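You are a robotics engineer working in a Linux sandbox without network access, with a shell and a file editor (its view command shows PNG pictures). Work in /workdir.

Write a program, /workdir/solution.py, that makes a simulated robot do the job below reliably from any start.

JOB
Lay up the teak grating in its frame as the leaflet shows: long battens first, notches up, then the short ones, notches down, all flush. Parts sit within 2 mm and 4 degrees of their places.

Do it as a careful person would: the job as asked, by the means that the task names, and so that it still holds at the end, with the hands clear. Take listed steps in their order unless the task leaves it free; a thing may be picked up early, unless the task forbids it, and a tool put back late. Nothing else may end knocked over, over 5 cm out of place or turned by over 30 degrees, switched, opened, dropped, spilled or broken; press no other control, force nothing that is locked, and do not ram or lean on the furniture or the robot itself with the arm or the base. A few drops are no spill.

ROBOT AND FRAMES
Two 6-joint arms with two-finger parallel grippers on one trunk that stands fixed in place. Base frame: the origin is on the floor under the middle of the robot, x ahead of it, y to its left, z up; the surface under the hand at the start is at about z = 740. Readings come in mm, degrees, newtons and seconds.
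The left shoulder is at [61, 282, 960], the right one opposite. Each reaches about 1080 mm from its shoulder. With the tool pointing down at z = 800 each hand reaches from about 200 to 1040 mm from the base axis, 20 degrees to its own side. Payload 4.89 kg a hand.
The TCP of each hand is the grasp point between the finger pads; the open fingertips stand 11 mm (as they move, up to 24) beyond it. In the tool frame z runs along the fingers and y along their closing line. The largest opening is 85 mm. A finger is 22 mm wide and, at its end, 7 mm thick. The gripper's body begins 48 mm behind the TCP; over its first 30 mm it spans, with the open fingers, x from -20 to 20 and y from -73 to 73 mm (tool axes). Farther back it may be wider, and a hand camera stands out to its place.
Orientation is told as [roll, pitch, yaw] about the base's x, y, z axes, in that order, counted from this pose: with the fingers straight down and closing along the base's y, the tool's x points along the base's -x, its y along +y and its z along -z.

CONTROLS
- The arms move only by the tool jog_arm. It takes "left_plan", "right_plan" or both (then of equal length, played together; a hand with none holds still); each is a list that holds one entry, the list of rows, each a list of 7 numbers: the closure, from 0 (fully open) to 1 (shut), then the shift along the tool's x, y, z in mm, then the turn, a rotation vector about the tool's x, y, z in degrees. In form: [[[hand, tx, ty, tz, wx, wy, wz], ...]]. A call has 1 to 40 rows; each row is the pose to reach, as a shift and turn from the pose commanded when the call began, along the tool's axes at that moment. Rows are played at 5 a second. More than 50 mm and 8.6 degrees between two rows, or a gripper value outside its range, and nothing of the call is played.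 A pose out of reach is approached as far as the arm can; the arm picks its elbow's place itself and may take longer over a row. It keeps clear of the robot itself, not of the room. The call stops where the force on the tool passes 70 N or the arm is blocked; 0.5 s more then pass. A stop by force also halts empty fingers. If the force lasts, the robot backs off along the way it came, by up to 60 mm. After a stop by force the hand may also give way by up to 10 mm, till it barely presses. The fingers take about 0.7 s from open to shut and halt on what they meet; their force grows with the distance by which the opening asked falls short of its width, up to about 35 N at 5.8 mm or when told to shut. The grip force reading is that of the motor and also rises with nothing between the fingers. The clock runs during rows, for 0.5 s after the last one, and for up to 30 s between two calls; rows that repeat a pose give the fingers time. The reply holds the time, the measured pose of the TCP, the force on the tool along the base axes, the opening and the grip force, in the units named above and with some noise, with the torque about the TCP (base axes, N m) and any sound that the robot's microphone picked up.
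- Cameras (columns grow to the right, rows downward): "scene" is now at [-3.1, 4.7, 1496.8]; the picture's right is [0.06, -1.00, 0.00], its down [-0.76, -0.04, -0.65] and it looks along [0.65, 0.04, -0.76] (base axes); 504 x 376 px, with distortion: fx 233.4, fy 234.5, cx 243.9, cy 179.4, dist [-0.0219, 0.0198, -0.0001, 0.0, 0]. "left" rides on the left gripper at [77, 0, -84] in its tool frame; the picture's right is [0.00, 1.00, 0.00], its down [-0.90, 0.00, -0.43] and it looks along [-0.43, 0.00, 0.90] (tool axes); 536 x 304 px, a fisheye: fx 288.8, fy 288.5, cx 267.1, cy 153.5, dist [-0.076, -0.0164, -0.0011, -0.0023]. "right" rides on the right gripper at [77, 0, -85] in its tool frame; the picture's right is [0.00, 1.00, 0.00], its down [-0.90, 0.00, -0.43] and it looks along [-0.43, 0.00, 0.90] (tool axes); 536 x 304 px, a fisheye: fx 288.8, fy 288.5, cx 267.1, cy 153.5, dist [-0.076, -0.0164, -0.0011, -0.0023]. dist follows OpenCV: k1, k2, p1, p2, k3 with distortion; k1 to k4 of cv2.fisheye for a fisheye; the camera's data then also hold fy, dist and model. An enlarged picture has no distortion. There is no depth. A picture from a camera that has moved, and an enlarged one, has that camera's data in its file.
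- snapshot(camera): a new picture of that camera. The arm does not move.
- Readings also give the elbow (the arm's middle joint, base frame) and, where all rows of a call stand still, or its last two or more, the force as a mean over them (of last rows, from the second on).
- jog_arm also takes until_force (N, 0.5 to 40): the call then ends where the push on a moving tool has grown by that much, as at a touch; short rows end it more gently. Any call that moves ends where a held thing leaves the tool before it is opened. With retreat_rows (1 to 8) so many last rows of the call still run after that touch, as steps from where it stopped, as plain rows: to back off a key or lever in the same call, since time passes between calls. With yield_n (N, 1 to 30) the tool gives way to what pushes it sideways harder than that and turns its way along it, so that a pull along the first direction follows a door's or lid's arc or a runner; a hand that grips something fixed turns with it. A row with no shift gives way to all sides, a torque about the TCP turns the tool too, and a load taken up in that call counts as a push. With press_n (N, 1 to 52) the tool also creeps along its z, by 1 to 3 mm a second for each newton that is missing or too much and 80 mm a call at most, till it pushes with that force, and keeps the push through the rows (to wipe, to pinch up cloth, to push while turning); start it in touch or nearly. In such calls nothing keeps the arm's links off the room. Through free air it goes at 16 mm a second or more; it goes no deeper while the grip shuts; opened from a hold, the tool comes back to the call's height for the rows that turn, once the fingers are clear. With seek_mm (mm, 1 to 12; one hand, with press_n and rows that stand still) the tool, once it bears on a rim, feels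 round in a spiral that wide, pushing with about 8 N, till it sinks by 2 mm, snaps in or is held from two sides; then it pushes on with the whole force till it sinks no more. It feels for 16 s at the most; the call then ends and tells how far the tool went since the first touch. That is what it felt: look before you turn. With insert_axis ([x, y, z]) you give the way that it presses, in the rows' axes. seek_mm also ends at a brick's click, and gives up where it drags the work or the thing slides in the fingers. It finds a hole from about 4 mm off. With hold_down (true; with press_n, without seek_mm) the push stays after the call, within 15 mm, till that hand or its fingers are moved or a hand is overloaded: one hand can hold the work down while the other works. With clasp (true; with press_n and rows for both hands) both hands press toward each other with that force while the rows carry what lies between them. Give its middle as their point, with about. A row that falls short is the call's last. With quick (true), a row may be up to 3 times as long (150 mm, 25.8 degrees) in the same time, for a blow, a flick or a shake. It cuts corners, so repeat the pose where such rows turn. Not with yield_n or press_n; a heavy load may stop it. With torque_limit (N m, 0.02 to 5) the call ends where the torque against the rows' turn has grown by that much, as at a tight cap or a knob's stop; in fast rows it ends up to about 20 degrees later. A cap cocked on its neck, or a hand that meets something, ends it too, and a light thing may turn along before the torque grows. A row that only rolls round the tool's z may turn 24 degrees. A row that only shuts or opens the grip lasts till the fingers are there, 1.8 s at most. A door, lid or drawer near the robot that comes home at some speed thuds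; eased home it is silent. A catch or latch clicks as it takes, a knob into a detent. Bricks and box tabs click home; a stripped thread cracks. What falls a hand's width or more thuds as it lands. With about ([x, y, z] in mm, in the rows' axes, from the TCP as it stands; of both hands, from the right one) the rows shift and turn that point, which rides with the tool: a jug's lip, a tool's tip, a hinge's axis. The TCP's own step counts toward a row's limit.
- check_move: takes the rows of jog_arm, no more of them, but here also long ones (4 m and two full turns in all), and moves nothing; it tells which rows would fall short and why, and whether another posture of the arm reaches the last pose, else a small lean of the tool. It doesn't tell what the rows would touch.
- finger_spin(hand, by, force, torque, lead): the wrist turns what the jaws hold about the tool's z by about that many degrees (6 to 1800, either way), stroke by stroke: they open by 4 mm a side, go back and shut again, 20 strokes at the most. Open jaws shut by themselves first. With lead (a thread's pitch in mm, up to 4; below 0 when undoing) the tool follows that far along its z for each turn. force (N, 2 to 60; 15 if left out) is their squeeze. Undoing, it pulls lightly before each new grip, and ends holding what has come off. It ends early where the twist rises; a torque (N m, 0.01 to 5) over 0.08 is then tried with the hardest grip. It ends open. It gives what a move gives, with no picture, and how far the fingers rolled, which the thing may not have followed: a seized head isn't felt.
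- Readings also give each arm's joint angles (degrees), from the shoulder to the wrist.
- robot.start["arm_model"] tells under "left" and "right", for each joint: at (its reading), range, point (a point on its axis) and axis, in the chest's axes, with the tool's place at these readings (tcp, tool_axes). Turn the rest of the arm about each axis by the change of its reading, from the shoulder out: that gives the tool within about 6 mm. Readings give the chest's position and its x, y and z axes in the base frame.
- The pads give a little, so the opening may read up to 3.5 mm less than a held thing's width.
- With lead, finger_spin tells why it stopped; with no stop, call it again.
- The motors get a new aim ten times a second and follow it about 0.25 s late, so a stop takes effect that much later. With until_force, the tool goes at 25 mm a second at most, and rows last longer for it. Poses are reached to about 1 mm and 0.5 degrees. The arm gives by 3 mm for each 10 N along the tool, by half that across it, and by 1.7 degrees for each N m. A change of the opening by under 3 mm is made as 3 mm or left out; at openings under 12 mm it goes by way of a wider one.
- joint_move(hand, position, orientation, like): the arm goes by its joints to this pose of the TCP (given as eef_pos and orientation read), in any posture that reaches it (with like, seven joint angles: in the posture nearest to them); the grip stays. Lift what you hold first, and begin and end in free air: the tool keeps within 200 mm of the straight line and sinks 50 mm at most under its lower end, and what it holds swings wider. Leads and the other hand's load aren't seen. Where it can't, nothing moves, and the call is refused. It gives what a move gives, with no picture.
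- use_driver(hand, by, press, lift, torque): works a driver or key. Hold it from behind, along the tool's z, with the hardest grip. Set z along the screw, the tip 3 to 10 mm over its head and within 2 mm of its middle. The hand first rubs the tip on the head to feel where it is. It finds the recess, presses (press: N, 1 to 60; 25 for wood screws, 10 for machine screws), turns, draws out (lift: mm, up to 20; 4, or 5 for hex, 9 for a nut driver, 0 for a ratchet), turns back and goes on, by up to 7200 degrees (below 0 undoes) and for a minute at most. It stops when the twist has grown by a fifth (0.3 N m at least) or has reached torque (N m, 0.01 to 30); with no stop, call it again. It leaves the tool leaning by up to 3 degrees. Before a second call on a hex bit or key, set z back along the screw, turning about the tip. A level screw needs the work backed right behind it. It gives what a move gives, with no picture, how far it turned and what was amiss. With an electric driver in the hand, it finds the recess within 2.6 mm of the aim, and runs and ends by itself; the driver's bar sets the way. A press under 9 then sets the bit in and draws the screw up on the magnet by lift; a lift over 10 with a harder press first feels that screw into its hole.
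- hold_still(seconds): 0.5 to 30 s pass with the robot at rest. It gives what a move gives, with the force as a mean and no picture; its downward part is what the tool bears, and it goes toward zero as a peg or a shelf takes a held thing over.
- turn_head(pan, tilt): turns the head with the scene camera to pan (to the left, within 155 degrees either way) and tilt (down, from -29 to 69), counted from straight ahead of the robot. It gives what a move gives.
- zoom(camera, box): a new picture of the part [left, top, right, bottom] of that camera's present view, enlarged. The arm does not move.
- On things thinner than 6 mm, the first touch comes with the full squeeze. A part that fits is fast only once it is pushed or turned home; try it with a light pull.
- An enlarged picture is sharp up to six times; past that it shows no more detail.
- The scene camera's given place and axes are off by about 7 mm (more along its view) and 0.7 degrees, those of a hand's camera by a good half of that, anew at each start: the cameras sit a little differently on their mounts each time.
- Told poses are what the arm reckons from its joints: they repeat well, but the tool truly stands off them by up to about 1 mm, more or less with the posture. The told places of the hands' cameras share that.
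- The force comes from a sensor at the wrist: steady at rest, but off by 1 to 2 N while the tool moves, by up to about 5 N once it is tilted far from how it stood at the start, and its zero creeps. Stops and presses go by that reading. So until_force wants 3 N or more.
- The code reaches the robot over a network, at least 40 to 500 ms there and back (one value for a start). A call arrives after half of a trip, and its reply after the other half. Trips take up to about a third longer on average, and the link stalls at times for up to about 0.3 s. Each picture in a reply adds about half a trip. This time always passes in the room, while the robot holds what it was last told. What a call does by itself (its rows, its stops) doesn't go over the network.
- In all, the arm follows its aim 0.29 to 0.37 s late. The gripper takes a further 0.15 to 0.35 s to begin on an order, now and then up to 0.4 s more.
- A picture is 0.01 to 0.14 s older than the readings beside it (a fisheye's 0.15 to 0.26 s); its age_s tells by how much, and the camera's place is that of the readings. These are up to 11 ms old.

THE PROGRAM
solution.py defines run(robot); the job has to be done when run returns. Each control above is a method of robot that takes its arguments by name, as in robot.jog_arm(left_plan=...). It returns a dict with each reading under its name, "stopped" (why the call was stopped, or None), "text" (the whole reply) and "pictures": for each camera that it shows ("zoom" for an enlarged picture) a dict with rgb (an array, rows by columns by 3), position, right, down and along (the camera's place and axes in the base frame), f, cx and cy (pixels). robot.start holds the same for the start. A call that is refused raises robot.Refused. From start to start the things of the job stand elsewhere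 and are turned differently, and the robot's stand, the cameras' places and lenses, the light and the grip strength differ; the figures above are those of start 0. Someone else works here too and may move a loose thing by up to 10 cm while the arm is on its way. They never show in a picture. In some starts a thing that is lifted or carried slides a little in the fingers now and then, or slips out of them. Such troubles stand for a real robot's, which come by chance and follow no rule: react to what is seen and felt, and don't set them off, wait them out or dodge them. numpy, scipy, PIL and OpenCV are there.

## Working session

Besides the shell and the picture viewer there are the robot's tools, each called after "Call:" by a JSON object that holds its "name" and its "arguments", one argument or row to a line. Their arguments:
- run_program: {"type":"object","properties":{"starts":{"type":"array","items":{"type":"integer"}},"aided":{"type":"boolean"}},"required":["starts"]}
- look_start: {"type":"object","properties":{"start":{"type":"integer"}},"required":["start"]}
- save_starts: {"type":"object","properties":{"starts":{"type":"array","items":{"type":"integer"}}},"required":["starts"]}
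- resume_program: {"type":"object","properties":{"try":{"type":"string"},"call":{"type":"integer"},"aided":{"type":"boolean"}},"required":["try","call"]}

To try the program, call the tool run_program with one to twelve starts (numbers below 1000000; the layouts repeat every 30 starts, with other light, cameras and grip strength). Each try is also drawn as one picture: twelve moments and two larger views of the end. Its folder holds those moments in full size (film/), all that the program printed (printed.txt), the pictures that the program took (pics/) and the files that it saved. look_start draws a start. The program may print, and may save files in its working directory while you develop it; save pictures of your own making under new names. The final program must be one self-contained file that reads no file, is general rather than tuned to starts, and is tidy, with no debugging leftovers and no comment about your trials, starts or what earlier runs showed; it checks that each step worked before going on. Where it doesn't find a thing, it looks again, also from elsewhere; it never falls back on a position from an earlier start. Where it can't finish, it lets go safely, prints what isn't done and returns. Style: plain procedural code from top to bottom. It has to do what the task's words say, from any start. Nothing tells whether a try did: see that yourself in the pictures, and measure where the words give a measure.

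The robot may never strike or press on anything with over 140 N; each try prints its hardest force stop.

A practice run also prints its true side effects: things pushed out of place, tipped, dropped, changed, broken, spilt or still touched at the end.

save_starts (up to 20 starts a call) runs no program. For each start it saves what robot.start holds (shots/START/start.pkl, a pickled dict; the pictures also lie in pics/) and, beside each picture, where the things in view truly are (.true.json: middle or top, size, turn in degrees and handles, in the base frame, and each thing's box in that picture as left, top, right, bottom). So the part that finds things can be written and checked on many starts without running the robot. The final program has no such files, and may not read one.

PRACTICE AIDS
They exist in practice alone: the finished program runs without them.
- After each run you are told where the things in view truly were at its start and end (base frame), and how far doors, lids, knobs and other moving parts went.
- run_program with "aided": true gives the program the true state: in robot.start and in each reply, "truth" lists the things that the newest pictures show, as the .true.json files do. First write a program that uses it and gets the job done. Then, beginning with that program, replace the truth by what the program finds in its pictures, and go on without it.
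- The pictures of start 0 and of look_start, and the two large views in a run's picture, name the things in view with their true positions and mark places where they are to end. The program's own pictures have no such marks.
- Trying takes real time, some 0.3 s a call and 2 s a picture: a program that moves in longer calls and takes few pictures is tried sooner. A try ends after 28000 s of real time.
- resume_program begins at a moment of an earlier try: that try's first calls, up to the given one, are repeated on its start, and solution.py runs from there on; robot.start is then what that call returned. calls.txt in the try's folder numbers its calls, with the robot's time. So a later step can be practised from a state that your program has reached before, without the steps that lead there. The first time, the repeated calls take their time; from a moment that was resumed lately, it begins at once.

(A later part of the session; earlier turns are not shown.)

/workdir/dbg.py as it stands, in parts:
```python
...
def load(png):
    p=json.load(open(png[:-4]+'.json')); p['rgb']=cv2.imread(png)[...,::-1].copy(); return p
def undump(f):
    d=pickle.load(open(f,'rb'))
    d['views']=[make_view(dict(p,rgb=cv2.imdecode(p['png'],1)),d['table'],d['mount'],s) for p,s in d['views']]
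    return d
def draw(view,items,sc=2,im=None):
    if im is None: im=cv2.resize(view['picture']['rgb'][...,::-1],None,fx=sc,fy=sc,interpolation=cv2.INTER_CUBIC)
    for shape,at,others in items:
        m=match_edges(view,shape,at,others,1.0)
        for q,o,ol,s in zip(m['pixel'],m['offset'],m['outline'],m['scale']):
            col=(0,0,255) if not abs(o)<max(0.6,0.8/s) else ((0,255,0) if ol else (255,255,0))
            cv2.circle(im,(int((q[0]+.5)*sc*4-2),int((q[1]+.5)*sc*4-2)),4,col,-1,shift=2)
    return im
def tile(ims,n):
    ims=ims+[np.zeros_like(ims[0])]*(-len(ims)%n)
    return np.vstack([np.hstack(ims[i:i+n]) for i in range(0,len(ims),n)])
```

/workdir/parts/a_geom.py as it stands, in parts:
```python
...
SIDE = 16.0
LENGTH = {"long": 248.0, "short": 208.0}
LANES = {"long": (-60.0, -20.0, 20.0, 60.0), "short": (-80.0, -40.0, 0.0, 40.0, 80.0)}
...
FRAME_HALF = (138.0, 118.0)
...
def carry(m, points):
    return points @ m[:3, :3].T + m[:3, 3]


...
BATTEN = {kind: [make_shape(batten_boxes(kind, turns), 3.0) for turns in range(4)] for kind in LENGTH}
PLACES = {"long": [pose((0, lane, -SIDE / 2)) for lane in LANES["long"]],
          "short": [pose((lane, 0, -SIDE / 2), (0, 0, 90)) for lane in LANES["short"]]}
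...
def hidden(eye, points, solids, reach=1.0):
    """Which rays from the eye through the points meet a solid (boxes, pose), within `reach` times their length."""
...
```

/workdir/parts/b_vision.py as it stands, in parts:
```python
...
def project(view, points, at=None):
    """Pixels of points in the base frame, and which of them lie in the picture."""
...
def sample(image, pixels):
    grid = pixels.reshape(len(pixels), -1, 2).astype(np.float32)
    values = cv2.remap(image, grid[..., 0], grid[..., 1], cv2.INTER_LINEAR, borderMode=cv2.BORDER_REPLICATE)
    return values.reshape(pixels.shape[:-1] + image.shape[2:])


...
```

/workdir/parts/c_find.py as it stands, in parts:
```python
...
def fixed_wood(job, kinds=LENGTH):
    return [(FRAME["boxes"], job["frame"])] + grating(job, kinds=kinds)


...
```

```bash
cd /workdir && cat parts/d_motion* parts/e_job*
```

```text
# ---------------------------------------------------------------- moving and looking

def told_pose(reply, hand):
    roll, pitch, yaw = reply[hand + "_orientation"]
    return hand_pose(reply[hand + "_eef_pos"], yaw, pitch, roll)


def angles_of(m):
    return Rotation.from_matrix(m[:3, :3] @ HAND_DOWN).as_euler("xyz", degrees=True)


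def play(job, hand, poses, **options):
    """Play one call of poses, keep track of the pose that the hand then aims at, and tell if it ran through."""
    arm = job[hand]
    closure = float(np.clip(1 - arm["opening"] / OPENING, 0, 1))
    rows = [[closure] + parts_of(inverse(arm["aim"]) @ m).tolist() for m in poses]
    reply = job["reply"] = job["robot"].jog_arm(**{hand + "_plan": [rows]}, **options)
    arm["at"] = told_pose(reply, hand)
    miss = parts_of(inverse(poses[-1]) @ arm["at"])
    if reply["stopped"]:
        arm["aim"] = arm["at"]
    elif "press_n" in options or np.abs(miss[:3]).max() > 3 or np.abs(miss[3:]).max() > 2:
        arm["aim"] = arm["at"] @ pose((0, 0, GIVE * options.get("press_n", max(reply[hand + "_wrist_force"][2], 0))))
    else:
        arm["aim"] = poses[-1] @ pose(0.2 * miss[:3], 0.2 * miss[3:])
    if reply["stopped"] or ("press_n" not in options and np.abs(miss).max() > 5): log("   !!", hand, round(reply["time"]), arm["at"][:3, 3], miss, reply[hand + "_width"], (reply["stopped"] or "")[:90])  #D
    if "sound" in reply["text"] or "heard" in reply["text"]: log("   ~~", [l for l in reply["text"].splitlines() if "sound" in l or "heard" in l])  #D
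    return not reply["stopped"]


def move(job, hand, *goals, step=40.0, **options):
    """Go through the goals on straight lines, `step` mm a row. Tells whether nothing stopped the hand."""
    poses, last = [], job[hand]["aim"]
    for goal in goals:
        a, b = (np.r_[m[:3, 3], angles_of(m)] for m in (last, goal))
        count = int(np.ceil(max(np.linalg.norm((b - a)[:3]) / step, np.linalg.norm((b - a)[3:]) / 8) - 0.01))
        for x in np.linspace(a, b, count + 1)[1:]:
            poses.append(hand_pose(x[:3], x[5], x[4], x[3]))
        last = goal
    poses.append(last)
    return all(play(job, hand, poses[first:first + 20], **options) for first in range(0, len(poses), 20))


def travel(job, hand, goal):
    """Take an empty hand to a pose, over everything that lies on the table."""
    height = job[hand]["top"] + 75
    start = job[hand]["aim"]
    return move(job, hand, *(raised(m, max(0, height - m[2, 3])) for m in (start, goal)), goal)


def grip(job, hand, opening):
    job[hand]["opening"] = opening
    play(job, hand, [job[hand]["aim"]] * 4)


def holding(job, hand):
    return job[hand]["opening"] == 0 and SIDE - 4 < job["reply"][hand + "_width"] < 1.5 * SIDE


def press(job, hand, force):
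    """Push down with the fingertips or what they hold, till the force stands."""
    play(job, hand, [job[hand]["aim"]] * 9, press_n=force)


def look(job, hand):
    """A picture from a hand at rest."""
    arm = job[hand]
    picture = job["robot"].snapshot(camera=hand)["pictures"][hand]
    fingers = (gripper_boxes(job["reply"][hand + "_width"]), arm["at"])
    return make_view(picture, arm["table"], arm["mount"], [fingers])


def standpoint(job, hand, ahead, aside, height):
    """A pose of the hand so far ahead of the frame's middle, to the hand's own side of it, and above it."""
    return hand_pose(job["frame"][:3, 3] + (ahead, SIDE_OF[hand] * aside, height))


def park(job, hand):
    goal = standpoint(job, hand, -110, 400, 280)
    if np.linalg.norm(goal[:3, 3] - job[hand]["at"][:3, 3]) > 100:
        travel(job, hand, goal)


# ---------------------------------------------------------------- finding the frame and the battens

def spot_frame(job):
    """Find the frame roughly with the scene camera, turning the head where need be."""
    robot, top = job["robot"], job["frame"][2, 3]
    picture = robot.start["pictures"]["scene"]
    table = table_colour(picture)
    for pan, tilt in ((0, 52), (20, 52), (-20, 52), (0, 42), (0, 62), (0, 52)):
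        eye, along = np.array(picture["position"]), np.array(picture["along"])
        if frame_in(job, [make_view(picture, table)], eye + along * (top - eye[2]) / along[2], top):
            return True
        robot.turn_head(pan=pan, tilt=tilt)
        picture = robot.snapshot(camera="scene")["pictures"]["scene"]
    return False


def find_frame(job, hand):
    """Find the frame with an empty hand, from one standpoint after another round its last place."""
    for ahead, aside in ((-70, 0), (20, 0), (-170, 0), (-70, 130), (-70, -60)):
        travel(job, hand, standpoint(job, hand, ahead, aside, 310))
        if frame_in(job, [look(job, hand)], job["frame"][:3, 3], job[hand]["top"]):
            return True
    return False


def calibrate(job, hand):
    """Feel the height of the mat in the empty frame, then find from four sides how the camera sits on the hand."""
    arm, frame = job[hand], job["frame"]
    arm["opening"] = 0.0
    travel(job, hand, standpoint(job, hand, 0, 0, FINGER_TIP + 8))
    move(job, hand, standpoint(job, hand, 0, 0, -12), step=3, until_force=4)
    top = arm["at"][2, 3] - FINGER_TIP + FRAME_HEIGHT
    arm["opening"] = STRADDLE
    move(job, hand, standpoint(job, hand, 0, 0, 60))
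    views = []
    for aside, yaw in ((0, 75), (100, 0), (-100, 0), (0, -75)):
        move(job, hand, hand_pose(frame[:3, 3] + (0, aside, 140), yaw))
        views.append(look(job, hand))
    fits = [fit_pose([view], FRAME, frame, (20, 20, 8, 1, 1, 4), (), (14, 10, 6, 3, 1.6, 1)) for view in views]
    matches = [match_edges(view, FRAME, fit["at"], (), 1.0) for view, fit in zip(views, fits)]
    log(hand, "calibration views", np.array([fit["edges"] for fit in fits]), round(top, 2))  #D
    if min(fit["edges"] for fit in fits) < 0.5 or abs(top - frame[2, 3]) > 12:
        return False

    def errors(x):
        at, mount = pose((x[6], x[7], top), (0, 0, x[8])), pose(x[:3], x[3:6])
        return [edge_errors(view, match, at, view["told"] @ mount) for view, match in zip(views, matches)]

    guess = np.r_[np.zeros(6), fits[0]["at"][:2, 3], heading(fits[0]["at"])]
    x = least_squares(lambda x: np.concatenate(errors(x)), guess, loss="soft_l1").x
    log(hand, "mount", x, np.array([np.percentile(np.abs(e), 75) for e in errors(x)]))  #D
    if max(np.percentile(np.abs(error), 75) for error in errors(x)) > 1.5:
        return False
    arm["mount"], arm["top"] = pose(x[:3], x[3:6]), top
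    job["frame"] = pose((x[6], x[7], top), (0, 0, x[8]))
    return True


def overview(job, hand, shift=0):
    """Four views of the frame and of the table on this hand's side of it. Also notes where the frame is."""
    park(job, OTHER[hand])
    job[hand]["opening"] = STRADDLE
    views = []
    for ahead, aside in ((60, 70), (-110, 70), (-110, 370), (60, 370)):
        travel(job, hand, standpoint(job, hand, ahead - shift / 2, aside - shift, 350 - shift))
        views.append(look(job, hand))
    frame_in(job, views, job["frame"][:3, 3], job[hand]["top"])
    return views


def table_height(job, hand):
    return job[hand]["top"] - FRAME_HEIGHT - MAT


def survey(job, kind, shift=0):
    """Find the loose battens of this kind, on the other side of the frame too if some are missing."""
    job["loose"] = []
    for hand in (HAND_FOR[kind], OTHER[HAND_FOR[kind]]):
        if len(job["loose"]) < len(free_lanes(job, kind)):
            views = overview(job, hand, shift)
            middle = standpoint(job, hand, 0, 210, 0)[:3, 3]
            log("survey", kind, hand, dump(job, views, kind=kind, middle=middle, top=job[hand]["top"]))  #D
            note_battens(job, views, kind, middle, table_height(job, hand))
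            log("   found", len(job["loose"]), "of", len(LANES[kind]) - len(job["laid"][kind]), truth(job, kind))  #D


# ---------------------------------------------------------------- taking a batten

def hold_at(offset, depth):
    """A batten's pose in the tool's axes, held this far from its middle toward the camera, and this deep."""
    return inverse(hand_pose((-offset, 0, SIDE / 2 - depth + FINGER_TIP)))


def hold_for(kind, batten, offset):
    """The hold for a batten as it lies. One that stands on an edge is taken below its widest part."""
    return hold_at(offset, max(DEPTH.values()) if batten["askew"] else DEPTH[kind])


def finger_spots(tool):
    """Points where the tips of the open fingers come down."""
    return carry(tool, np.array([(x, side * (STRADDLE / 2 + y), FINGER_TIP)
                                 for x in (-11, 0, 11) for y in (1, 4, 8) for side in (-1, 1)]))


def on_frame(job, kind, batten):
    """Whether a batten lies on, in or against the frame."""
    return clearance(centre_line(kind, batten["at"]) - (0, 0, 100), [(FRAME["boxes"], job["frame"])]) < SIDE / 2


def can_right(hand, turns):
    """Whether a batten rolled by so many quarter turns gets nearer to upright when this hand passes it on."""
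    return turns != 0 and (turns - SIDE_OF[hand]) % 4 != 2


def choose_grasp(job, kind):
    """The best grasp of a loose batten, as (batten, hand, its pose headed away from the camera, offset).

    Battens that lie on the frame or on others come first, then the nearest, so that little is carried over others.
    """
    options = []
    for batten in job["loose"]:
        around, line = solids_round(job, kind, batten), centre_line(kind, batten["at"])
        away = (batten["at"] - job["frame"])[:3, 3]
        tries = [spot for spot in job["tried"] if np.hypot(*(line[:, :2] - spot).T).min() < 12]
        order = np.hypot(*away[:2]) / 12 - 2 * away[2] - 70 * on_frame(job, kind, batten) + 5 * len(tries) ** 2
        for hand, sign, (rank, offset) in product(SIDE_OF, (1, -1), enumerate(OFFSETS[kind])):
            at, turns = batten["at"] @ pose(turn=(0, 0, 90 - 90 * sign)), sign * batten["turns"] % 4
            if SIDE_OF[hand] * away[1] < -130 or abs(heading(at)) > 125:
                continue
            tool = at @ inverse(hold_for(kind, batten, offset))
            room = clearance(finger_spots(tool), around)
            wrong_way = turns != 0 and not can_right(hand, turns) and not batten["askew"]
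            cost = (order + 8 * rank + 5 * max(0, 5 - room) + 50 * (room < 1) + 30 * wrong_way
                    + 12 * sum(np.hypot(*(tool[:2, 3] - spot)) < 12 for spot in tries)
                    + abs(heading(at) + 30 * SIDE_OF[hand]) / 40 + 5 * (hand != HAND_FOR[kind]))
            options.append((cost, batten, hand, at, offset))
    return min(options, key=lambda option: option[0])[1:]


def inspect(job, hand, kind, at, hold, around):
    """Look at a batten from the side and from just above its grasp. Gives it, or None if it can't be taken there."""
    park(job, OTHER[hand])
    job[hand]["opening"] = STRADDLE
    views = []
    for aside, height in ((np.copysign(80, at[1, 0]), 85), (0, 45)):
        travel(job, hand, raised(flat(at, at[2, 3]) @ pose((0, aside, 0)) @ inverse(hold), height))
        views.append(look(job, hand))
    log(kind, hand, round(job["reply"]["time"]), "inspect", at[:3, 3], round(heading(at), 1), "offset", round(-hold[0, 3]), dump(job, views, kind=kind, at=at, around=around, hold=hold, top=job[hand]["top"]))  #D
    batten = fit_batten(views, kind, at, around, table_height(job, hand))
    if batten is None:
        return None
    lying = flat(batten["at"], table_height(job, hand) + SIDE / 2)
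    batten["on_table"] = np.abs(centre_line(kind, batten["at"]) - centre_line(kind, lying)).max() < 3
    if batten["on_table"]:
        batten["at"] = lying
    itself = (bulk(BATTEN[kind][0]["boxes"]) * (1, 1.6, 1), batten["at"])
    in_the_way = (wood_at(views[-1], finger_spots(batten["at"] @ inverse(hold)), around + [itself]) > 0.5).sum()
    if in_the_way > 2: log("      blocked")  #D
    return batten if in_the_way < 3 else None


def close_on(job, hand, at, hold):
    """Come down round a batten with care and grip it. Tells whether it is between the fingers."""
    arm, tool = job[hand], at @ inverse(hold)
    opening, arm["hold"] = arm["opening"], hold
    move(job, hand, tool @ pose((0, 0, -22)))
    move(job, hand, tool, step=5, until_force=8)
    if (inverse(arm["at"]) @ tool)[2, 3] < 4:
        grip(job, hand, 0.0)
        if holding(job, hand):
            return True
    let_go(job, hand, opening)
    return False


def let_go(job, hand, opening=STRADDLE):
    """Stop pushing, open the fingers and draw them back."""
    arm = job[hand]
    move(job, hand, arm["at"])
    grip(job, hand, opening)
    move(job, hand, arm["aim"] @ pose((0, 0, -50)), step=20)


# ---------------------------------------------------------------- carrying a batten

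def bring(job, hand, goal):
    """Carry the held batten low over the table to above a pose, turning it about its middle clear of the back."""
    arm = job[hand]
    height = arm["top"] + SIDE / 2 + 20
    start, goal = flat(arm["aim"] @ arm["hold"], height), flat(goal, height)
    ways = [start, goal]
    if abs(heading(goal) - heading(start)) > 30:
        back = min(start[0, 3], goal[0, 3], job["frame"][0, 3])
        turns = np.linspace(heading(start), heading(goal), 7)
        sides = np.linspace(start[1, 3], goal[1, 3], 7)
        ways[1:1] = [pose((back, side, height), (0, 0, turn)) for side, turn in zip(sides, turns)]
    ways = [way @ inverse(arm["hold"]) for way in ways]
    return (holding(job, hand) and move(job, hand, ways[0], step=15) and move(job, hand, *ways[1:], step=32)
            and holding(job, hand))


def hand_over(job, giver, kind):
    """Pass the held batten to the other hand, each leaning to its own side, which rolls it by a quarter turn."""
    taker, given = OTHER[giver], job[giver]["hold"]
    level = pose(job["frame"][:3, 3] + (-20, 0, 50))
    leaning = {hand: level @ pose(turn=(-45 * SIDE_OF[hand], 0, 0)) for hand in SIDE_OF}
    if not (bring(job, giver, level) and move(job, giver, level @ inverse(given), leaning[giver] @ inverse(given))):
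        return False
    taken = hold_at(np.copysign(OFFSETS[kind][0], given[0, 3]), max(DEPTH.values()))
    job[taker]["opening"] = 2 * SIDE
    travel(job, taker, leaning[taker] @ inverse(taken) @ pose((0, 0, -100)))
    passed = close_on(job, taker, leaning[taker], taken)
    free, busy = (giver, taker) if passed else (taker, giver)
    let_go(job, free, 2 * SIDE)
    park(job, free)
    move(job, busy, level @ inverse(job[busy]["hold"]))
    return passed


def put_down(job, hand, rest):
    """Lower the held batten at this pose till it rests, and let go. Gives where it lies, or None if it was lost."""
    arm, rest = job[hand], facing(rest, -45 * SIDE_OF[hand])
    if bring(job, hand, rest):
        move(job, hand, flat(rest, table_height(job, hand)) @ inverse(arm["hold"]), step=4, until_force=5)
    at = arm["at"] @ arm["hold"] if holding(job, hand) else None
    let_go(job, hand, 2 * SIDE)
    return at


def rest_on_frame(job):
    """A pose on top of the frame, between two lanes, that both hands reach."""
    return job["frame"] @ pose((20, 0, SIDE / 2), (0, 0, 90))


def rest_on_table(job, hand, kind):
    """The nearest pose on this hand's side from which a batten was taken and that is clear; else one on the frame."""
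    around = solids_round(job, kind)
    free = [at for at in job["vacated"]
            if SIDE_OF[hand] * (at - job["frame"])[1, 3] > 0 and clearance(centre_line(kind, at), around) > SIDE + 6]
    return min(free, key=lambda at: np.linalg.norm((at - job["frame"])[:2, 3]), default=rest_on_frame(job))


def set_aside(job, hand, kind, turns):
    """Put down a batten that can't be laid as it is held, rolled toward upright if need be. Tells if that worked."""
    if can_right(hand, turns) and hand_over(job, hand, kind):
        hand, turns = OTHER[hand], (turns - SIDE_OF[hand]) % 4
    crowded = any(on_frame(job, kind, other) for other in job["loose"])
    at = put_down(job, hand, rest_on_frame(job) if turns and not crowded else rest_on_table(job, hand, kind))
    log("  set aside", hand, turns, at if at is None else at[:3, 3])  #D
    if at is not None:
        job["loose"].append({"at": flat(at, at[2, 3]), "turns": turns, "askew": False})
    return at is not None


# ---------------------------------------------------------------- laying a batten

def seat_of(job, hand, kind, lane):
    """A batten's pose in a lane, headed as suits this hand."""
    return facing(flat(job["frame"], job[hand]["top"]) @ PLACES[kind][lane], -45 * SIDE_OF[hand])


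def lane_holding(job, hand, kind, batten):
    """The free lane in which this batten already lies, the right way up and nearly flush; or None."""
    for lane in free_lanes(job, kind):
        seat = seat_of(job, hand, kind, lane)
        gap = centre_line(kind, inverse(seat) @ facing(batten["at"], heading(seat))) - centre_line(kind, np.eye(4))
        if batten["turns"] == 0 and not batten["askew"] and np.abs(gap).max() < 4.5:
            return lane
    return None


def sight(job, hand, kind):
    """See in one picture how the batten sits in the fingers and where the frame is. Gives both fits."""
    arm, views, shape = job[hand], [look(job, hand)], BATTEN[kind][0]
    job["frame"] = flat(job["frame"], arm["top"])
    tag = dump(job, views, kind=kind, at=arm["at"] @ arm["hold"])  #D
    batten = fit_pose(views, shape, arm["at"] @ arm["hold"], (5, 1, 2, 0.5, 2, 1.5), fixed_wood(job), (10, 5, 2, 1.6, 1))
    frame = fit_pose(views, FRAME, job["frame"], (3, 3, 1, 0.3, 0.3, 1),
                     grating(job) + [(shape["boxes"], batten["at"])], (5, 3, 1.6, 1))
    log("  in hand", parts_of(inverse(arm["at"] @ arm["hold"]) @ batten["at"]), "%.2f %.2f" % (batten["edges"], batten["cross"]), "frame", parts_of(inverse(job["frame"]) @ frame["at"]), round(frame["edges"], 2), tag)  #D
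    return batten, frame


def insert(job, hand, kind, goal, sway):
    """Feel the far end into its pocket, then the near end, and push the batten down. Gives its height over its seat."""
    arm = job[hand]

    def tool(near, far, along=0.0, across=0.0):
        tilt = np.degrees((near - far) / LENGTH[kind])
        return goal @ pose((along, across, (near + far) / 2), (0, tilt, 0)) @ inverse(arm["hold"])

    def height():
        return arm["at"][2, 3] - tool(0, 0)[2, 3]

    def show(tag):  #D
        r = job["reply"]; R = goal[:3, :3].T  #D
        log(f"  {tag:6s}", parts_of(inverse(goal) @ arm["at"] @ arm["hold"]), "F", np.round(R @ r[hand + "_wrist_force"], 1), "T", R @ r[hand + "_wrist_torque"], r[hand + "_width"])  #D

    sweep = [tool(21, 13 - 2 * share, -1, 2 * sway * np.sin(2 * np.pi * share)) for share in np.linspace(0, 1, 19)]
    if not play(job, hand, [tool(25, 19, -1)] * 3 + [tool(22, 16, -1)] + sweep + [tool(21, 11, -1)]):
        return height()
    show("far")  #D
    if job["reply"][hand + "_wrist_force"][2] > 10:
        return height()
    for near, radius in ((17, 0.8 * sway), (15, 1.2 * sway)):
        circle = [tool(near - 3 * min(1, share + 0.5), 11, radius * np.cos(2 * np.pi * share),
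                       radius * np.sin(2 * np.pi * share)) for share in np.linspace(0, 1, 13)[1:]]
        if not play(job, hand, circle + [tool(near - 5, 11)] * 3):
            return height()
        show("near")  #D
        if job["reply"][hand + "_wrist_force"][2] < 2:
            break
    press(job, hand, 9)
    show("press")  #D
    for radius in (0.8 * sway, 1.3 * sway):
        if height() > 1.2 and holding(job, hand):
            middle = raised(tool(0, 0), arm["aim"][2, 3] - tool(0, 0)[2, 3])
            circle = [middle @ pose((radius * np.sin(a), radius * np.cos(a), 0)) for a in np.linspace(0, 2 * np.pi, 11)]
            play(job, hand, circle + [middle], press_n=14)
            show("wiggle")  #D
    return height()


def seat(job, hand, kind, lane):
    """Carry the held batten to a lane, feel it in and let go. Tells whether it went in."""
    arm = job[hand]
    for sway in (1.0, 1.0, 1.4, 1.8):
        over = seat_of(job, hand, kind, lane) @ pose((-28, 0, 24))
        if not (bring(job, hand, over) and move(job, hand, over @ inverse(arm["hold"]), step=5, until_force=6)):
            return False
        batten, frame = sight(job, hand, kind)
        if frame["edges"] < 0.55:
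            if not bring(job, hand, pose((-40, 330 * SIDE_OF[hand], 0)) @ over):
                return False
            find_frame(job, OTHER[hand])
            park(job, OTHER[hand])
            continue
        if batten["edges"] < 0.55 or batten["cross"] < 0.3:
            return False
        arm["hold"], job["frame"] = inverse(arm["at"]) @ batten["at"], flat(frame["at"], arm["top"])
        height = insert(job, hand, kind, facing(frame["at"] @ PLACES[kind][lane], heading(over)), sway)
        # The fingers beside a short batten may come to rest on the long ones before it is all the way down.
        depth = SIDE / 2 + FINGER_TIP - inverse(arm["hold"])[2, 3]
        if holding(job, hand) and height < 2 + (depth if kind == "short" else 0):
            let_go(job, hand)
            return True
        if height > SIDE + 2:
            break
    return False


def press_home(job, hand, kind, lane):
    """Press on both ends of a batten in its lane with the fingertips. Tells whether both lie flush with the frame."""
    arm = job[hand]
    arm["opening"] = 0.0
    for force in (18, 30):
        heights = []
        for end in (1, -1):
            spot = seat_of(job, hand, kind, lane) @ hand_pose((end * (LENGTH[kind] / 2 - 24), 0, SIDE / 2 + FINGER_TIP))
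            travel(job, hand, raised(spot, 19))
            press(job, hand, force)
            heights.append(arm["at"][2, 3] - spot[2, 3])
        move(job, hand, raised(arm["aim"], 50))
        log("  pressed", np.array(heights), job["reply"][hand + "_width"])  #D
        if -2.5 < min(heights) and max(heights) < 1.3:
            return True
    return False


def handle_one(job, kind):
    """Take a loose batten, and lay it or put it where it can be taken better. Tells whether that went as meant."""
    loose, hand, at, offset = choose_grasp(job, kind)
    job["loose"] = [other for other in job["loose"] if other is not loose]
    around, hold = solids_round(job, kind), hold_for(kind, loose, offset)
    job["tried"].append((at @ inverse(hold))[:2, 3])
    batten = inspect(job, hand, kind, at, hold, around)
    if batten is None:
        return False
    lane = lane_holding(job, hand, kind, batten)
    if lane is None:
        hold = hold_for(kind, batten, offset)
        room = clearance(finger_spots(batten["at"] @ inverse(hold)), around)
        job[hand]["opening"] = STRADDLE + (8 if batten["askew"] else np.clip(room - 3, 0, 6))
        if not close_on(job, hand, batten["at"], hold):
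            return False
        if batten["on_table"]:
            job["vacated"].append(batten["at"])
        crowded = sum(on_frame(job, kind, other) for other in job["loose"]) and on_frame(job, kind, batten)
        if batten["askew"] or not batten["sure"]:
            return set_aside(job, hand, kind, 0)
        if batten["turns"] or offset < 0 or crowded:
            return set_aside(job, hand, kind, batten["turns"])
        lane = free_lanes(job, kind)[0]
        if not seat(job, hand, kind, lane):
            set_aside(job, hand, kind, 0)
            return False
    if not press_home(job, hand, kind, lane):
        return False
    job["laid"][kind].append(lane)
    return True


def check_laid(job, kind):
    """Look at the grating from above, and free the lanes whose batten doesn't show. Tells whether all do."""
    views = overview(job, HAND_FOR[kind])[:2]
    wood, lanes = fixed_wood(job), job["laid"][kind]
    shares = [judge(views, BATTEN[kind][0], job["frame"] @ PLACES[kind][lane], wood)["edges"] for lane in lanes]
    log("check", kind, np.array(shares), dump(job, views, kind=kind))  #D
    job["laid"][kind] = [lane for lane, share in zip(lanes, shares) if share > 0.4]
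    return not free_lanes(job, kind)


# ---------------------------------------------------------------- the job

def prepare(job):
    """Find the frame and get both hands' measures on it."""
    if not spot_frame(job):
        return False
    for hand in ("right", "left"):
        park(job, OTHER[hand])
        if not any(find_frame(job, hand) and calibrate(job, hand) for _ in range(3)):
            return False
    return True


def lay_all(job, kind):
    """Lay the battens of one kind, looking for the loose ones anew after any mishap. Tells whether all lie flush."""
    job["loose"], job["tried"] = [], []
    for _ in range(25):
        if not free_lanes(job, kind) and check_laid(job, kind):
            return True
        for shift in (0, 50, 100):
            if not job["loose"]:
                survey(job, kind, shift)
        if not job["loose"]:
            break
        if not handle_one(job, kind):
            job["loose"] = []
    return False


def start_job(robot):
    top = TABLE + MAT + FRAME_HEIGHT
    job = {"robot": robot, "reply": robot.start, "frame": pose((0, 0, top), (0, 0, -45)),
           "laid": {"long": [], "short": []}, "loose": [], "tried": [], "vacated": []}
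    for hand in SIDE_OF:
        at = told_pose(robot.start, hand)
        job[hand] = {"aim": at, "at": at, "opening": STRADDLE, "mount": np.eye(4), "top": top,
                     "table": table_colour(robot.start["pictures"][hand])}
    return job


def run(robot):
    job = start_job(robot)
    try:
        if not prepare(job):
            print("Not done: the frame wasn't found, so nothing is laid.")
            return
        if lay_all(job, "long"):
            lay_all(job, "short")
    except robot.Refused as refusal:
        print("The robot refused a move:", refusal)
    for hand in SIDE_OF:
        if holding(job, hand):
            put_down(job, hand, rest_on_frame(job))
        park(job, hand)
    for kind in LENGTH:
        if free_lanes(job, kind):
            print(f"Not done: {len(free_lanes(job, kind))} of the {kind} battens aren't laid flush.")
```

```bash
cd /workdir && cat debug.py drop.py cfg.py dbg.py t8.py show.sh ed.py; ls runs; ls runs/011*
```

```text
import pickle, os
np.set_printoptions(precision=2, suppress=True, linewidth=220)
_LOG = open("log.txt", "w") if not globals().get("OFFLINE") else None
_N = [0]
VERBOSE = False
def log(*a):
    if _LOG is None:
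        if not globals().get("QUIET"): print(*a)
    else: print(*a, file=_LOG, flush=True)
def dump(job, views, **more):
    if _LOG is None: return ""
    _N[0] += 1
    hand = min(SIDE_OF, key=lambda h: np.linalg.norm(job[h]["at"][:3, 3] - views[-1]["at"][:3, 3]))
    d = dict(more, frame=job["frame"], laid={k: list(v) for k, v in job["laid"].items()}, truth=job["reply"].get("truth"), table=job[hand]["table"], mount=job[hand]["mount"], hand=hand,
             views=[(dict({k: x for k, x in v["picture"].items() if k != "rgb"}, png=cv2.imencode(".png", v["picture"]["rgb"])[1]), v["solids"]) for v in views])
    pickle.dump(d, open("d%03d.pkl" % _N[0], "wb"))
    return "d%03d" % _N[0]
def truth(job, kind):
    t = job["reply"].get("truth")
    if not t: return ""
    t = t["things"] if isinstance(t, dict) else t
    return [(*np.round(x["centre"]).astype(int).tolist(), round(x["yaw"]), x["tilt"]) for x in t if x["name"].startswith(kind)]


_seat = seat
_R = {}
def seat(job, hand, kind, lane):
    rng = _R.setdefault("rng", np.random.default_rng(int(abs(job["robot"].start["left_eef_pos"][0]) * 10) + SEED))
    n = _R[kind, lane] = _R.get((kind, lane), 0) + 1
    if n > 1 or rng.random() > SHARE:
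        return _seat(job, hand, kind, lane)
    arm = job[hand]
    start, goal = arm["aim"] @ arm["hold"], seat_of(job, hand, kind, lane)
    f = rng.uniform(0.35, 1.0)
    yaw = heading(start) + (heading(goal) - heading(start)) * f + rng.normal() * 20
    at = pose(start[:3, 3] * (1 - f) + goal[:3, 3] * f, (0, 0, np.clip(yaw, -120, 120)))
    if not bring(job, hand, at):
        return False
    roll = rng.choice([-60, 60]) if rng.random() < ROLLS else 0
    if roll:
        m = arm["aim"] @ arm["hold"]
        move(job, hand, raised(m, 20) @ inverse(arm["hold"]), raised(m, 20) @ pose(turn=(roll, 0, 0)) @ inverse(arm["hold"]))
    log("DROP", kind, hand, at[:2, 3], round(heading(at)), "f %.2f" % f, "roll", roll)
    grip(job, hand, 50)
    move(job, hand, raised(arm["aim"], 60))
    move(job, hand, hand_pose(arm["aim"][:3, 3], heading(at)))
    grip(job, hand, 0.0)
    return False


_handle_one = handle_one
def handle_one(job, kind):
    if job["reply"]["time"] > CAP:
        raise job["robot"].Refused("time cap")
    return _handle_one(job, kind)
SEED, SHARE, ROLLS, CAP = 0, 0.7, 0.4, 1500
import json,cv2,numpy as np,glob,pickle,sys,time
OFFLINE=True
exec(''.join(open(f).read() for f in sorted(glob.glob('parts/[a-z]_*.py')))+open('debug.py').read())
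def load(png):
    p=json.load(open(png[:-4]+'.json')); p['rgb']=cv2.imread(png)[...,::-1].copy(); return p
def undump(f):
    d=pickle.load(open(f,'rb'))
    d['views']=[make_view(dict(p,rgb=cv2.imdecode(p['png'],1)),d['table'],d['mount'],s) for p,s in d['views']]
    return d
def draw(view,items,sc=2,im=None):
    if im is None: im=cv2.resize(view['picture']['rgb'][...,::-1],None,fx=sc,fy=sc,interpolation=cv2.INTER_CUBIC)
    for shape,at,others in items:
        m=match_edges(view,shape,at,others,1.0)
        for q,o,ol,s in zip(m['pixel'],m['offset'],m['outline'],m['scale']):
            col=(0,0,255) if not abs(o)<max(0.6,0.8/s) else ((0,255,0) if ol else (255,255,0))
            cv2.circle(im,(int((q[0]+.5)*sc*4-2),int((q[1]+.5)*sc*4-2)),4,col,-1,shift=2)
    return im
def tile(ims,n):
    ims=ims+[np.zeros_like(ims[0])]*(-len(ims)%n)
    return np.vstack([np.hstack(ims[i:i+n]) for i in range(0,len(ims),n)])
exec(open('dbg.py').read())
import os
VERBOSE=bool(os.environ.get('V'))
ims=[]
run=sys.argv[1]
for f in sys.argv[2:]:
    d=undump(f'runs/{run}/{f}.pkl'); kind=d['kind']; table=d.get('top',765)-25
    job={'frame':d['frame'],'laid':d['laid'],'loose':[]}
    t0=time.time()
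    tr=[] if not d['truth'] else [(*np.round(x["centre"]).astype(int).tolist(), round(x["yaw"]), x["tilt"]) for x in (d['truth']['things'] if isinstance(d['truth'],dict) else d['truth']) if x["name"].startswith(kind)]
    print('==',f,kind,tr)
    if 'middle' in d:
        note_battens(job,d['views'],kind,d['middle'],table); found=job['loose']; others=fixed_wood(job)
    elif 'around' in d:
        b=fit_batten(d['views'],kind,d['at'],d['around'],table); found=[b] if b else []; others=d['around']
    else: continue
    print('  ->',len(found),round(time.time()-t0,1),'s')
    for v in d['views']:
        ims.append(draw(v,[(BATTEN[kind][b['turns']],b['at'],others) for b in found],sc=int(os.environ.get('S',1))))
cv2.imwrite('view/m.png',tile(ims,int(os.environ.get('N',4))))
#!/bin/bash
# condensed log
grep -vE "peak|far  |near  |press  |wiggle|frame_in|calibration|mount|changed by as much" runs/$1/log.txt | cut -c1-${2:-175}
def edit(f, *pairs):
    s=open(f).read()
    for a,b in pairs:
        assert s.count(a)==1,(f,a,s.count(a))
        s=s.replace(a,b)
    open(f,'w').write(s)
def between(f,a,b,new):
    s=open(f).read(); i=s.index(a); j=s.index(b,i) if b else len(s)
    open(f,'w').write(s[:i]+new+s[j:])
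A,B,C,D,E=('parts/'+n+'.py' for n in ('a_geom','b_vision','c_find','d_motion','e_job'))
003_start0
004_start0
005_start0
006_start0
007_start0
008_start12
008_start35
009_start12
009_start39
009_start43
009_start44
009_start46
009_start50
009_start52
009_start53
010_start61
011_start62
calls.txt
d001.pkl
d002.pkl
d003.pkl
d004.pkl
d005.pkl
d006.pkl
d007.pkl
d008.pkl
d009.pkl
d010.pkl
d011.pkl
d012.pkl
d013.pkl
d014.pkl
d015.pkl
d016.pkl
d017.pkl
d018.pkl
d019.pkl
d020.pkl
d021.pkl
d022.pkl
d023.pkl
d024.pkl
d025.pkl
d026.pkl
d027.pkl
d028.pkl
d029.pkl
d030.pkl
d031.pkl
d032.pkl
d033.pkl
d034.pkl
d035.pkl
d036.pkl
d037.pkl
d038.pkl
d039.pkl
d040.pkl
d041.pkl
d042.pkl
d043.pkl
d044.pkl
d045.pkl
d046.pkl
d047.pkl
d048.pkl
d049.pkl
d050.pkl
film
film.png
log.txt
pics
printed.txt
solution.py
```

```bash
cd /workdir && grep -n check runs/011_start62/log.txt; cat > t9.py <<'EOF'
exec(open('dbg.py').read())
ims=[]
run=sys.argv[1]
for f in sys.argv[2:]:
    d=undump(f'runs/{run}/{f}.pkl'); kind=d['kind']
    job={'frame':d['frame'],'laid':d['laid'],'loose':[]}
    wood=fixed_wood(job)
    for v in d['views'][:2]:
        im=draw(v,[(BATTEN[kind][0],job['frame']@PLACES[kind][l],wood) for l in job['laid'][kind]],sc=4)
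        c=project(v,job['frame'][None,:3,3])[0][0]*4
        x,y=int(np.clip(c[0]-450,0,536*4-900)),int(np.clip(c[1]-400,0,304*4-800))
        ims.append(im[y:y+800,x:x+900])
cv2.imwrite('view/m.png',tile(ims,2))
EOF
python t9.py 011_start62 d020 d050
```

```text
191:check long [0.67 0.68 0.67 0.75] d020
337:check short [0.56 0.54 0.4  0.43 0.36] d041
357:check short [0.57 0.56 0.37 0.38 0.41] d044
396:check short [0.61 0.56 0.47 0.5  0.42] d050
```

View /workdir/view/m.png

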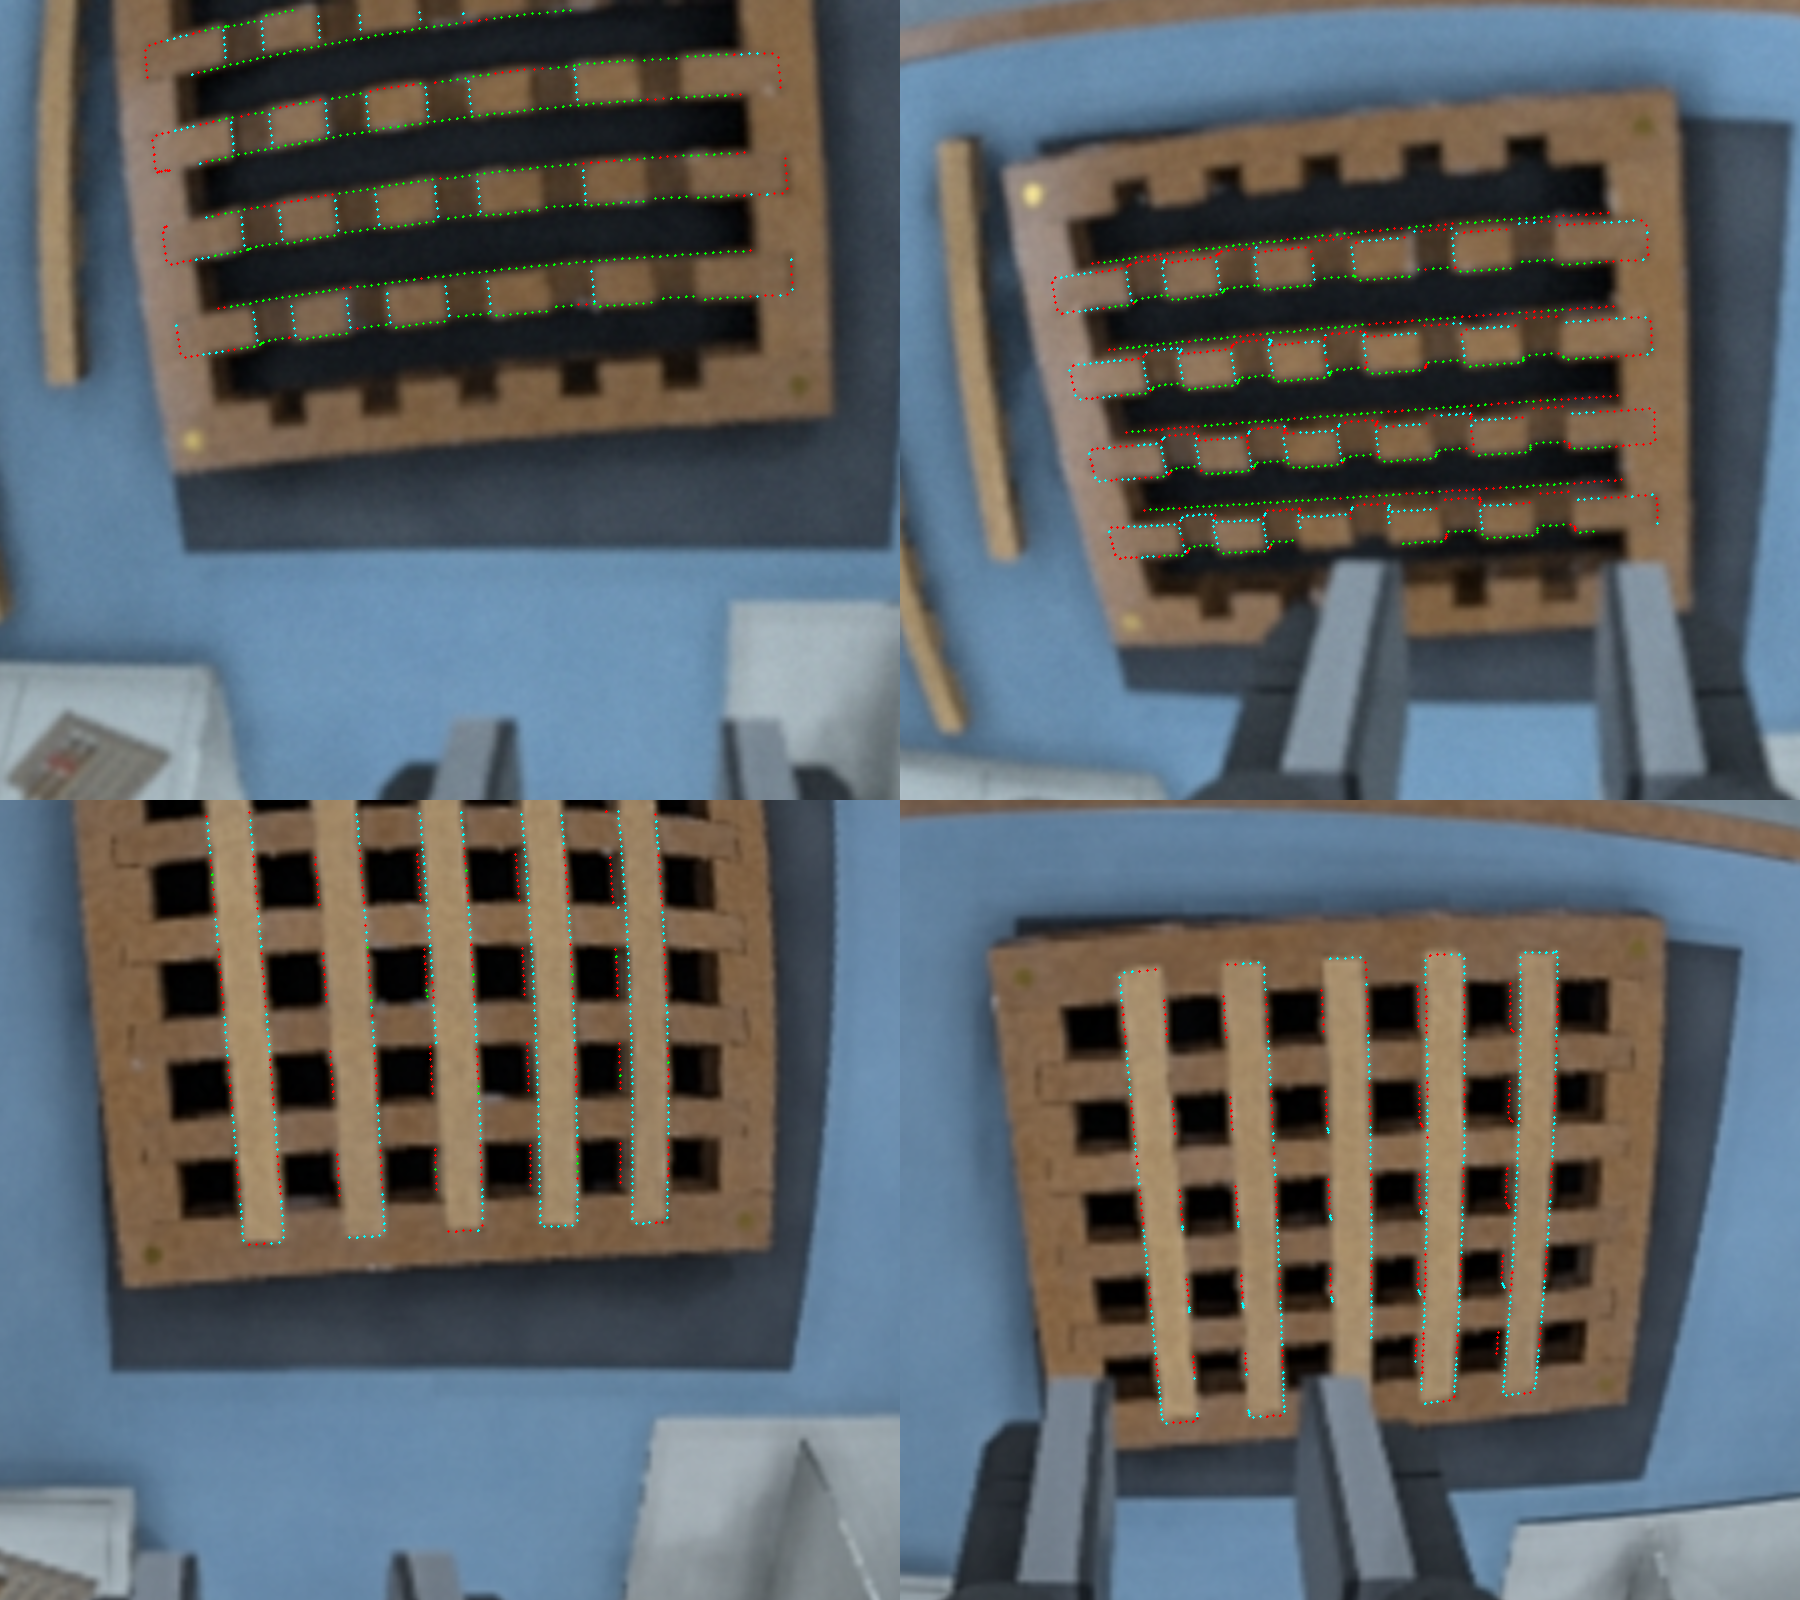

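```bash
cd /workdir && cat > t10.py <<'EOF'
exec(open('dbg.py').read())
import os
def lane_shows(views, frame, kind, lane):
    other='short' if kind=='long' else 'long'
    xs=np.convolve(LANES[other],(0.5,0.5),'valid')
    spots=carry(frame@PLACES[kind][lane],np.array([(x,0,SIDE/2) for x in xs]))
    rail=carry(frame,np.array([(sx*(FRAME_HALF[0]-7),y,0) for sx in (-1,1) for y in (-80,-40,0,40,80)]))
    out=[]
    for v in views:
        def light(p):
            px,seen=project(v,p); seen&=~hidden(v['at'][:3,3],p,v['solids'])
            return sample(v['rgb'],px)[seen,0]
        out+=list(light(spots)/np.median(light(rail)))
    return np.array(out)
for f in sorted(glob.glob('runs/01*/d*.pkl')):
    d=pickle.load(open(f,'rb'))
    if len(d['views'])!=4 and ('at' in d): continue
    d=undump(f)
    print(f,d['laid'])
    for kind in LENGTH:
        print('   ',kind,[ '%.2f-%.2f'%(lambda a:(a.min(),a.max()))(lane_shows(d['views'][:2],d['frame'],kind,l)) for l in range(len(LANES[kind]))])
EOF
python t10.py
```

```text
runs/010_start61/d001.pkl {'long': [], 'short': []}
    long ['0.36-0.39', '0.40-0.44', '0.39-0.45', '0.37-0.43']
    short ['0.37-0.43', '0.40-0.43', '0.40-0.45', '0.39-0.45', '0.31-0.38']
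runs/010_start61/d005.pkl {'long': [0], 'short': []}
    long ['0.94-1.00', '0.82-0.97', '0.36-0.42', '0.37-0.41']
    short ['0.16-0.44', '0.18-0.41', '0.20-0.43', '0.20-0.41', '0.17-0.40']
runs/010_start61/d007.pkl {'long': [0], 'short': []}
    long ['0.94-0.98', '0.81-0.90', '0.36-0.42', '0.36-0.41']
    short ['0.17-0.44', '0.18-0.42', '0.20-0.43', '0.19-0.40', '0.17-0.40']
runs/010_start61/d009.pkl {'long': [0], 'short': []}
    long ['1.07-1.10', '0.87-0.98', '0.39-0.44', '0.39-0.41']
    short ['0.17-0.44', '0.20-0.43', '0.21-0.45', '0.20-0.42', '0.18-0.42']
runs/010_start61/d010.pkl {'long': [0], 'short': []}
    long ['0.95-1.04', '0.72-0.88', '0.33-0.39', '0.35-0.39']
    short ['0.14-0.40', '0.19-0.39', '0.21-0.39', '0.20-0.37', '0.11-0.33']
runs/010_start61/d024.pkl {'long': [0], 'short': []}
    long ['1.01-1.04', '0.82-1.00', '0.34-0.95', '0.34-1.01']
    short ['0.16-0.41', '0.17-0.40', '0.18-0.36', '0.16-0.33', '0.17-0.37']
runs/010_start61/d065.pkl {'long': [0], 'short': []}
    long ['1.00-1.01', '0.82-0.97', '0.32-0.99', '0.35-1.01']
    short ['0.16-0.41', '0.15-0.40', '0.16-0.35', '0.16-0.32', '0.17-0.35']
runs/010_start61/d077.pkl {'long': [0], 'short': []}
    long ['1.00-1.06', '0.80-1.04', '0.33-0.98', '0.35-1.01']
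    short ['0.17-0.42', '0.17-0.40', '0.18-0.36', '0.16-0.32', '0.19-0.36']
runs/011_start62/d001.pkl {'long': [], 'short': []}
    long ['0.39-0.44', '0.40-0.46', '0.41-0.48', '0.39-0.45']
    short ['0.36-0.43', '0.39-0.45', '0.42-0.49', '0.44-0.48', '0.38-0.48']
runs/011_start62/d003.pkl {'long': [], 'short': []}
    long ['0.31-0.71', '0.37-0.76', '0.32-0.46', '0.35-0.44']
    short ['0.31-0.87', '0.34-0.66', '0.34-0.46', '0.41-0.48', '0.37-0.47']
runs/011_start62/d007.pkl {'long': [0], 'short': []}
    long ['0.85-0.94', '0.32-0.93', '0.33-0.45', '0.35-0.45']
    short ['0.16-0.37', '0.20-0.65', '0.26-0.61', '0.32-0.47', '0.31-0.47']
runs/011_start62/d011.pkl {'long': [0, 1], 'short': []}
    long ['0.84-0.94', '0.90-1.05', '0.29-0.67', '0.32-0.39']
    short ['0.15-0.74', '0.13-0.30', '0.12-0.32', '0.12-0.67', '0.13-0.36']
runs/011_start62/d013.pkl {'long': [0, 1], 'short': []}
    long ['0.85-0.93', '0.93-1.04', '0.29-0.64', '0.30-0.38']
    short ['0.14-0.77', '0.14-0.28', '0.12-0.32', '0.14-0.58', '0.12-0.36']
runs/011_start62/d017.pkl {'long': [0, 1, 2], 'short': []}
    long ['0.83-0.94', '0.91-1.04', '0.82-0.98', '0.29-0.61']
    short ['0.09-0.83', '0.13-0.21', '0.12-0.25', '0.13-0.28', '0.11-0.27']
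runs/011_start62/d020.pkl {'long': [0, 1, 2, 3], 'short': []}
    long ['0.85-0.92', '0.94-1.05', '0.86-0.95', '0.88-0.95']
    short ['0.10-0.16', '0.15-0.19', '0.13-0.20', '0.13-0.20', '0.13-0.19']
runs/011_start62/d021.pkl {'long': [0, 1, 2, 3], 'short': []}
    long ['0.90-0.96', '0.98-1.05', '0.91-0.97', '0.89-0.98']
    short ['0.12-0.20', '0.12-0.19', '0.12-0.21', '0.13-0.21', '0.11-0.20']
runs/011_start62/d023.pkl {'long': [0, 1, 2, 3], 'short': []}
    long ['0.83-1.20', '0.63-1.02', '0.49-0.97', '0.79-1.17']
    short ['0.07-0.13', '0.17-1.20', '0.08-0.18', '0.14-0.21', '0.09-0.19']
runs/011_start62/d029.pkl {'long': [0, 1, 2, 3], 'short': [0, 1]}
    long ['0.88-1.32', '1.00-1.24', '0.51-0.97', '0.55-0.99']
    short ['1.17-1.24', '1.19-1.30', '0.09-0.17', '0.10-0.17', '0.10-1.29']
runs/011_start62/d031.pkl {'long': [0, 1, 2, 3], 'short': [0, 1]}
    long ['0.91-1.33', '1.00-1.16', '0.54-0.99', '0.49-1.00']
    short ['1.15-1.25', '1.21-1.30', '0.11-0.16', '0.10-0.16', '0.12-1.33']
runs/011_start62/d037.pkl {'long': [0, 1, 2, 3], 'short': [0, 1, 2, 3]}
    long ['0.90-0.96', '1.01-1.05', '0.94-0.97', '0.89-0.97']
    short ['1.18-1.23', '1.23-1.28', '1.21-1.27', '1.17-1.24', '0.08-0.16']
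runs/011_start62/d041.pkl {'long': [0, 1, 2, 3], 'short': [0, 1, 2, 3, 4]}
    long ['0.90-0.96', '1.00-1.05', '0.94-0.98', '0.89-0.98']
    short ['1.16-1.22', '1.20-1.28', '1.22-1.27', '1.21-1.26', '1.22-1.30']
runs/011_start62/d042.pkl {'long': [0, 1, 2, 3], 'short': [0, 1, 2, 3]}
    long ['0.90-0.96', '1.00-1.05', '0.94-0.99', '0.91-0.98']
    short ['1.18-1.23', '1.24-1.28', '1.26-1.28', '1.21-1.24', '1.26-1.29']
runs/011_start62/d044.pkl {'long': [0, 1, 2, 3], 'short': [0, 1, 2, 3, 4]}
    long ['0.89-0.95', '0.99-1.06', '0.92-0.98', '0.90-0.97']
    short ['1.15-1.23', '1.19-1.28', '1.23-1.27', '1.21-1.25', '1.22-1.31']
runs/011_start62/d045.pkl {'long': [0, 1, 2, 3], 'short': [0, 1, 4]}
    long ['0.90-0.96', '1.00-1.07', '0.94-0.98', '0.90-0.98']
    short ['1.18-1.23', '1.24-1.28', '1.23-1.27', '1.21-1.26', '1.25-1.32']
runs/011_start62/d048.pkl {'long': [0, 1, 2, 3], 'short': [0, 1, 4, 2]}
    long ['0.90-0.95', '0.99-1.06', '0.93-0.99', '0.92-0.98']
    short ['1.14-1.24', '1.23-1.27', '1.22-1.28', '1.19-1.27', '1.24-1.32']
runs/011_start62/d050.pkl {'long': [0, 1, 2, 3], 'short': [0, 1, 4, 2, 3]}
    long ['0.92-0.96', '1.00-1.08', '0.93-0.99', '0.92-0.98']
    short ['1.16-1.24', '1.25-1.30', '1.24-1.28', '1.19-1.27', '1.26-1.32']
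```

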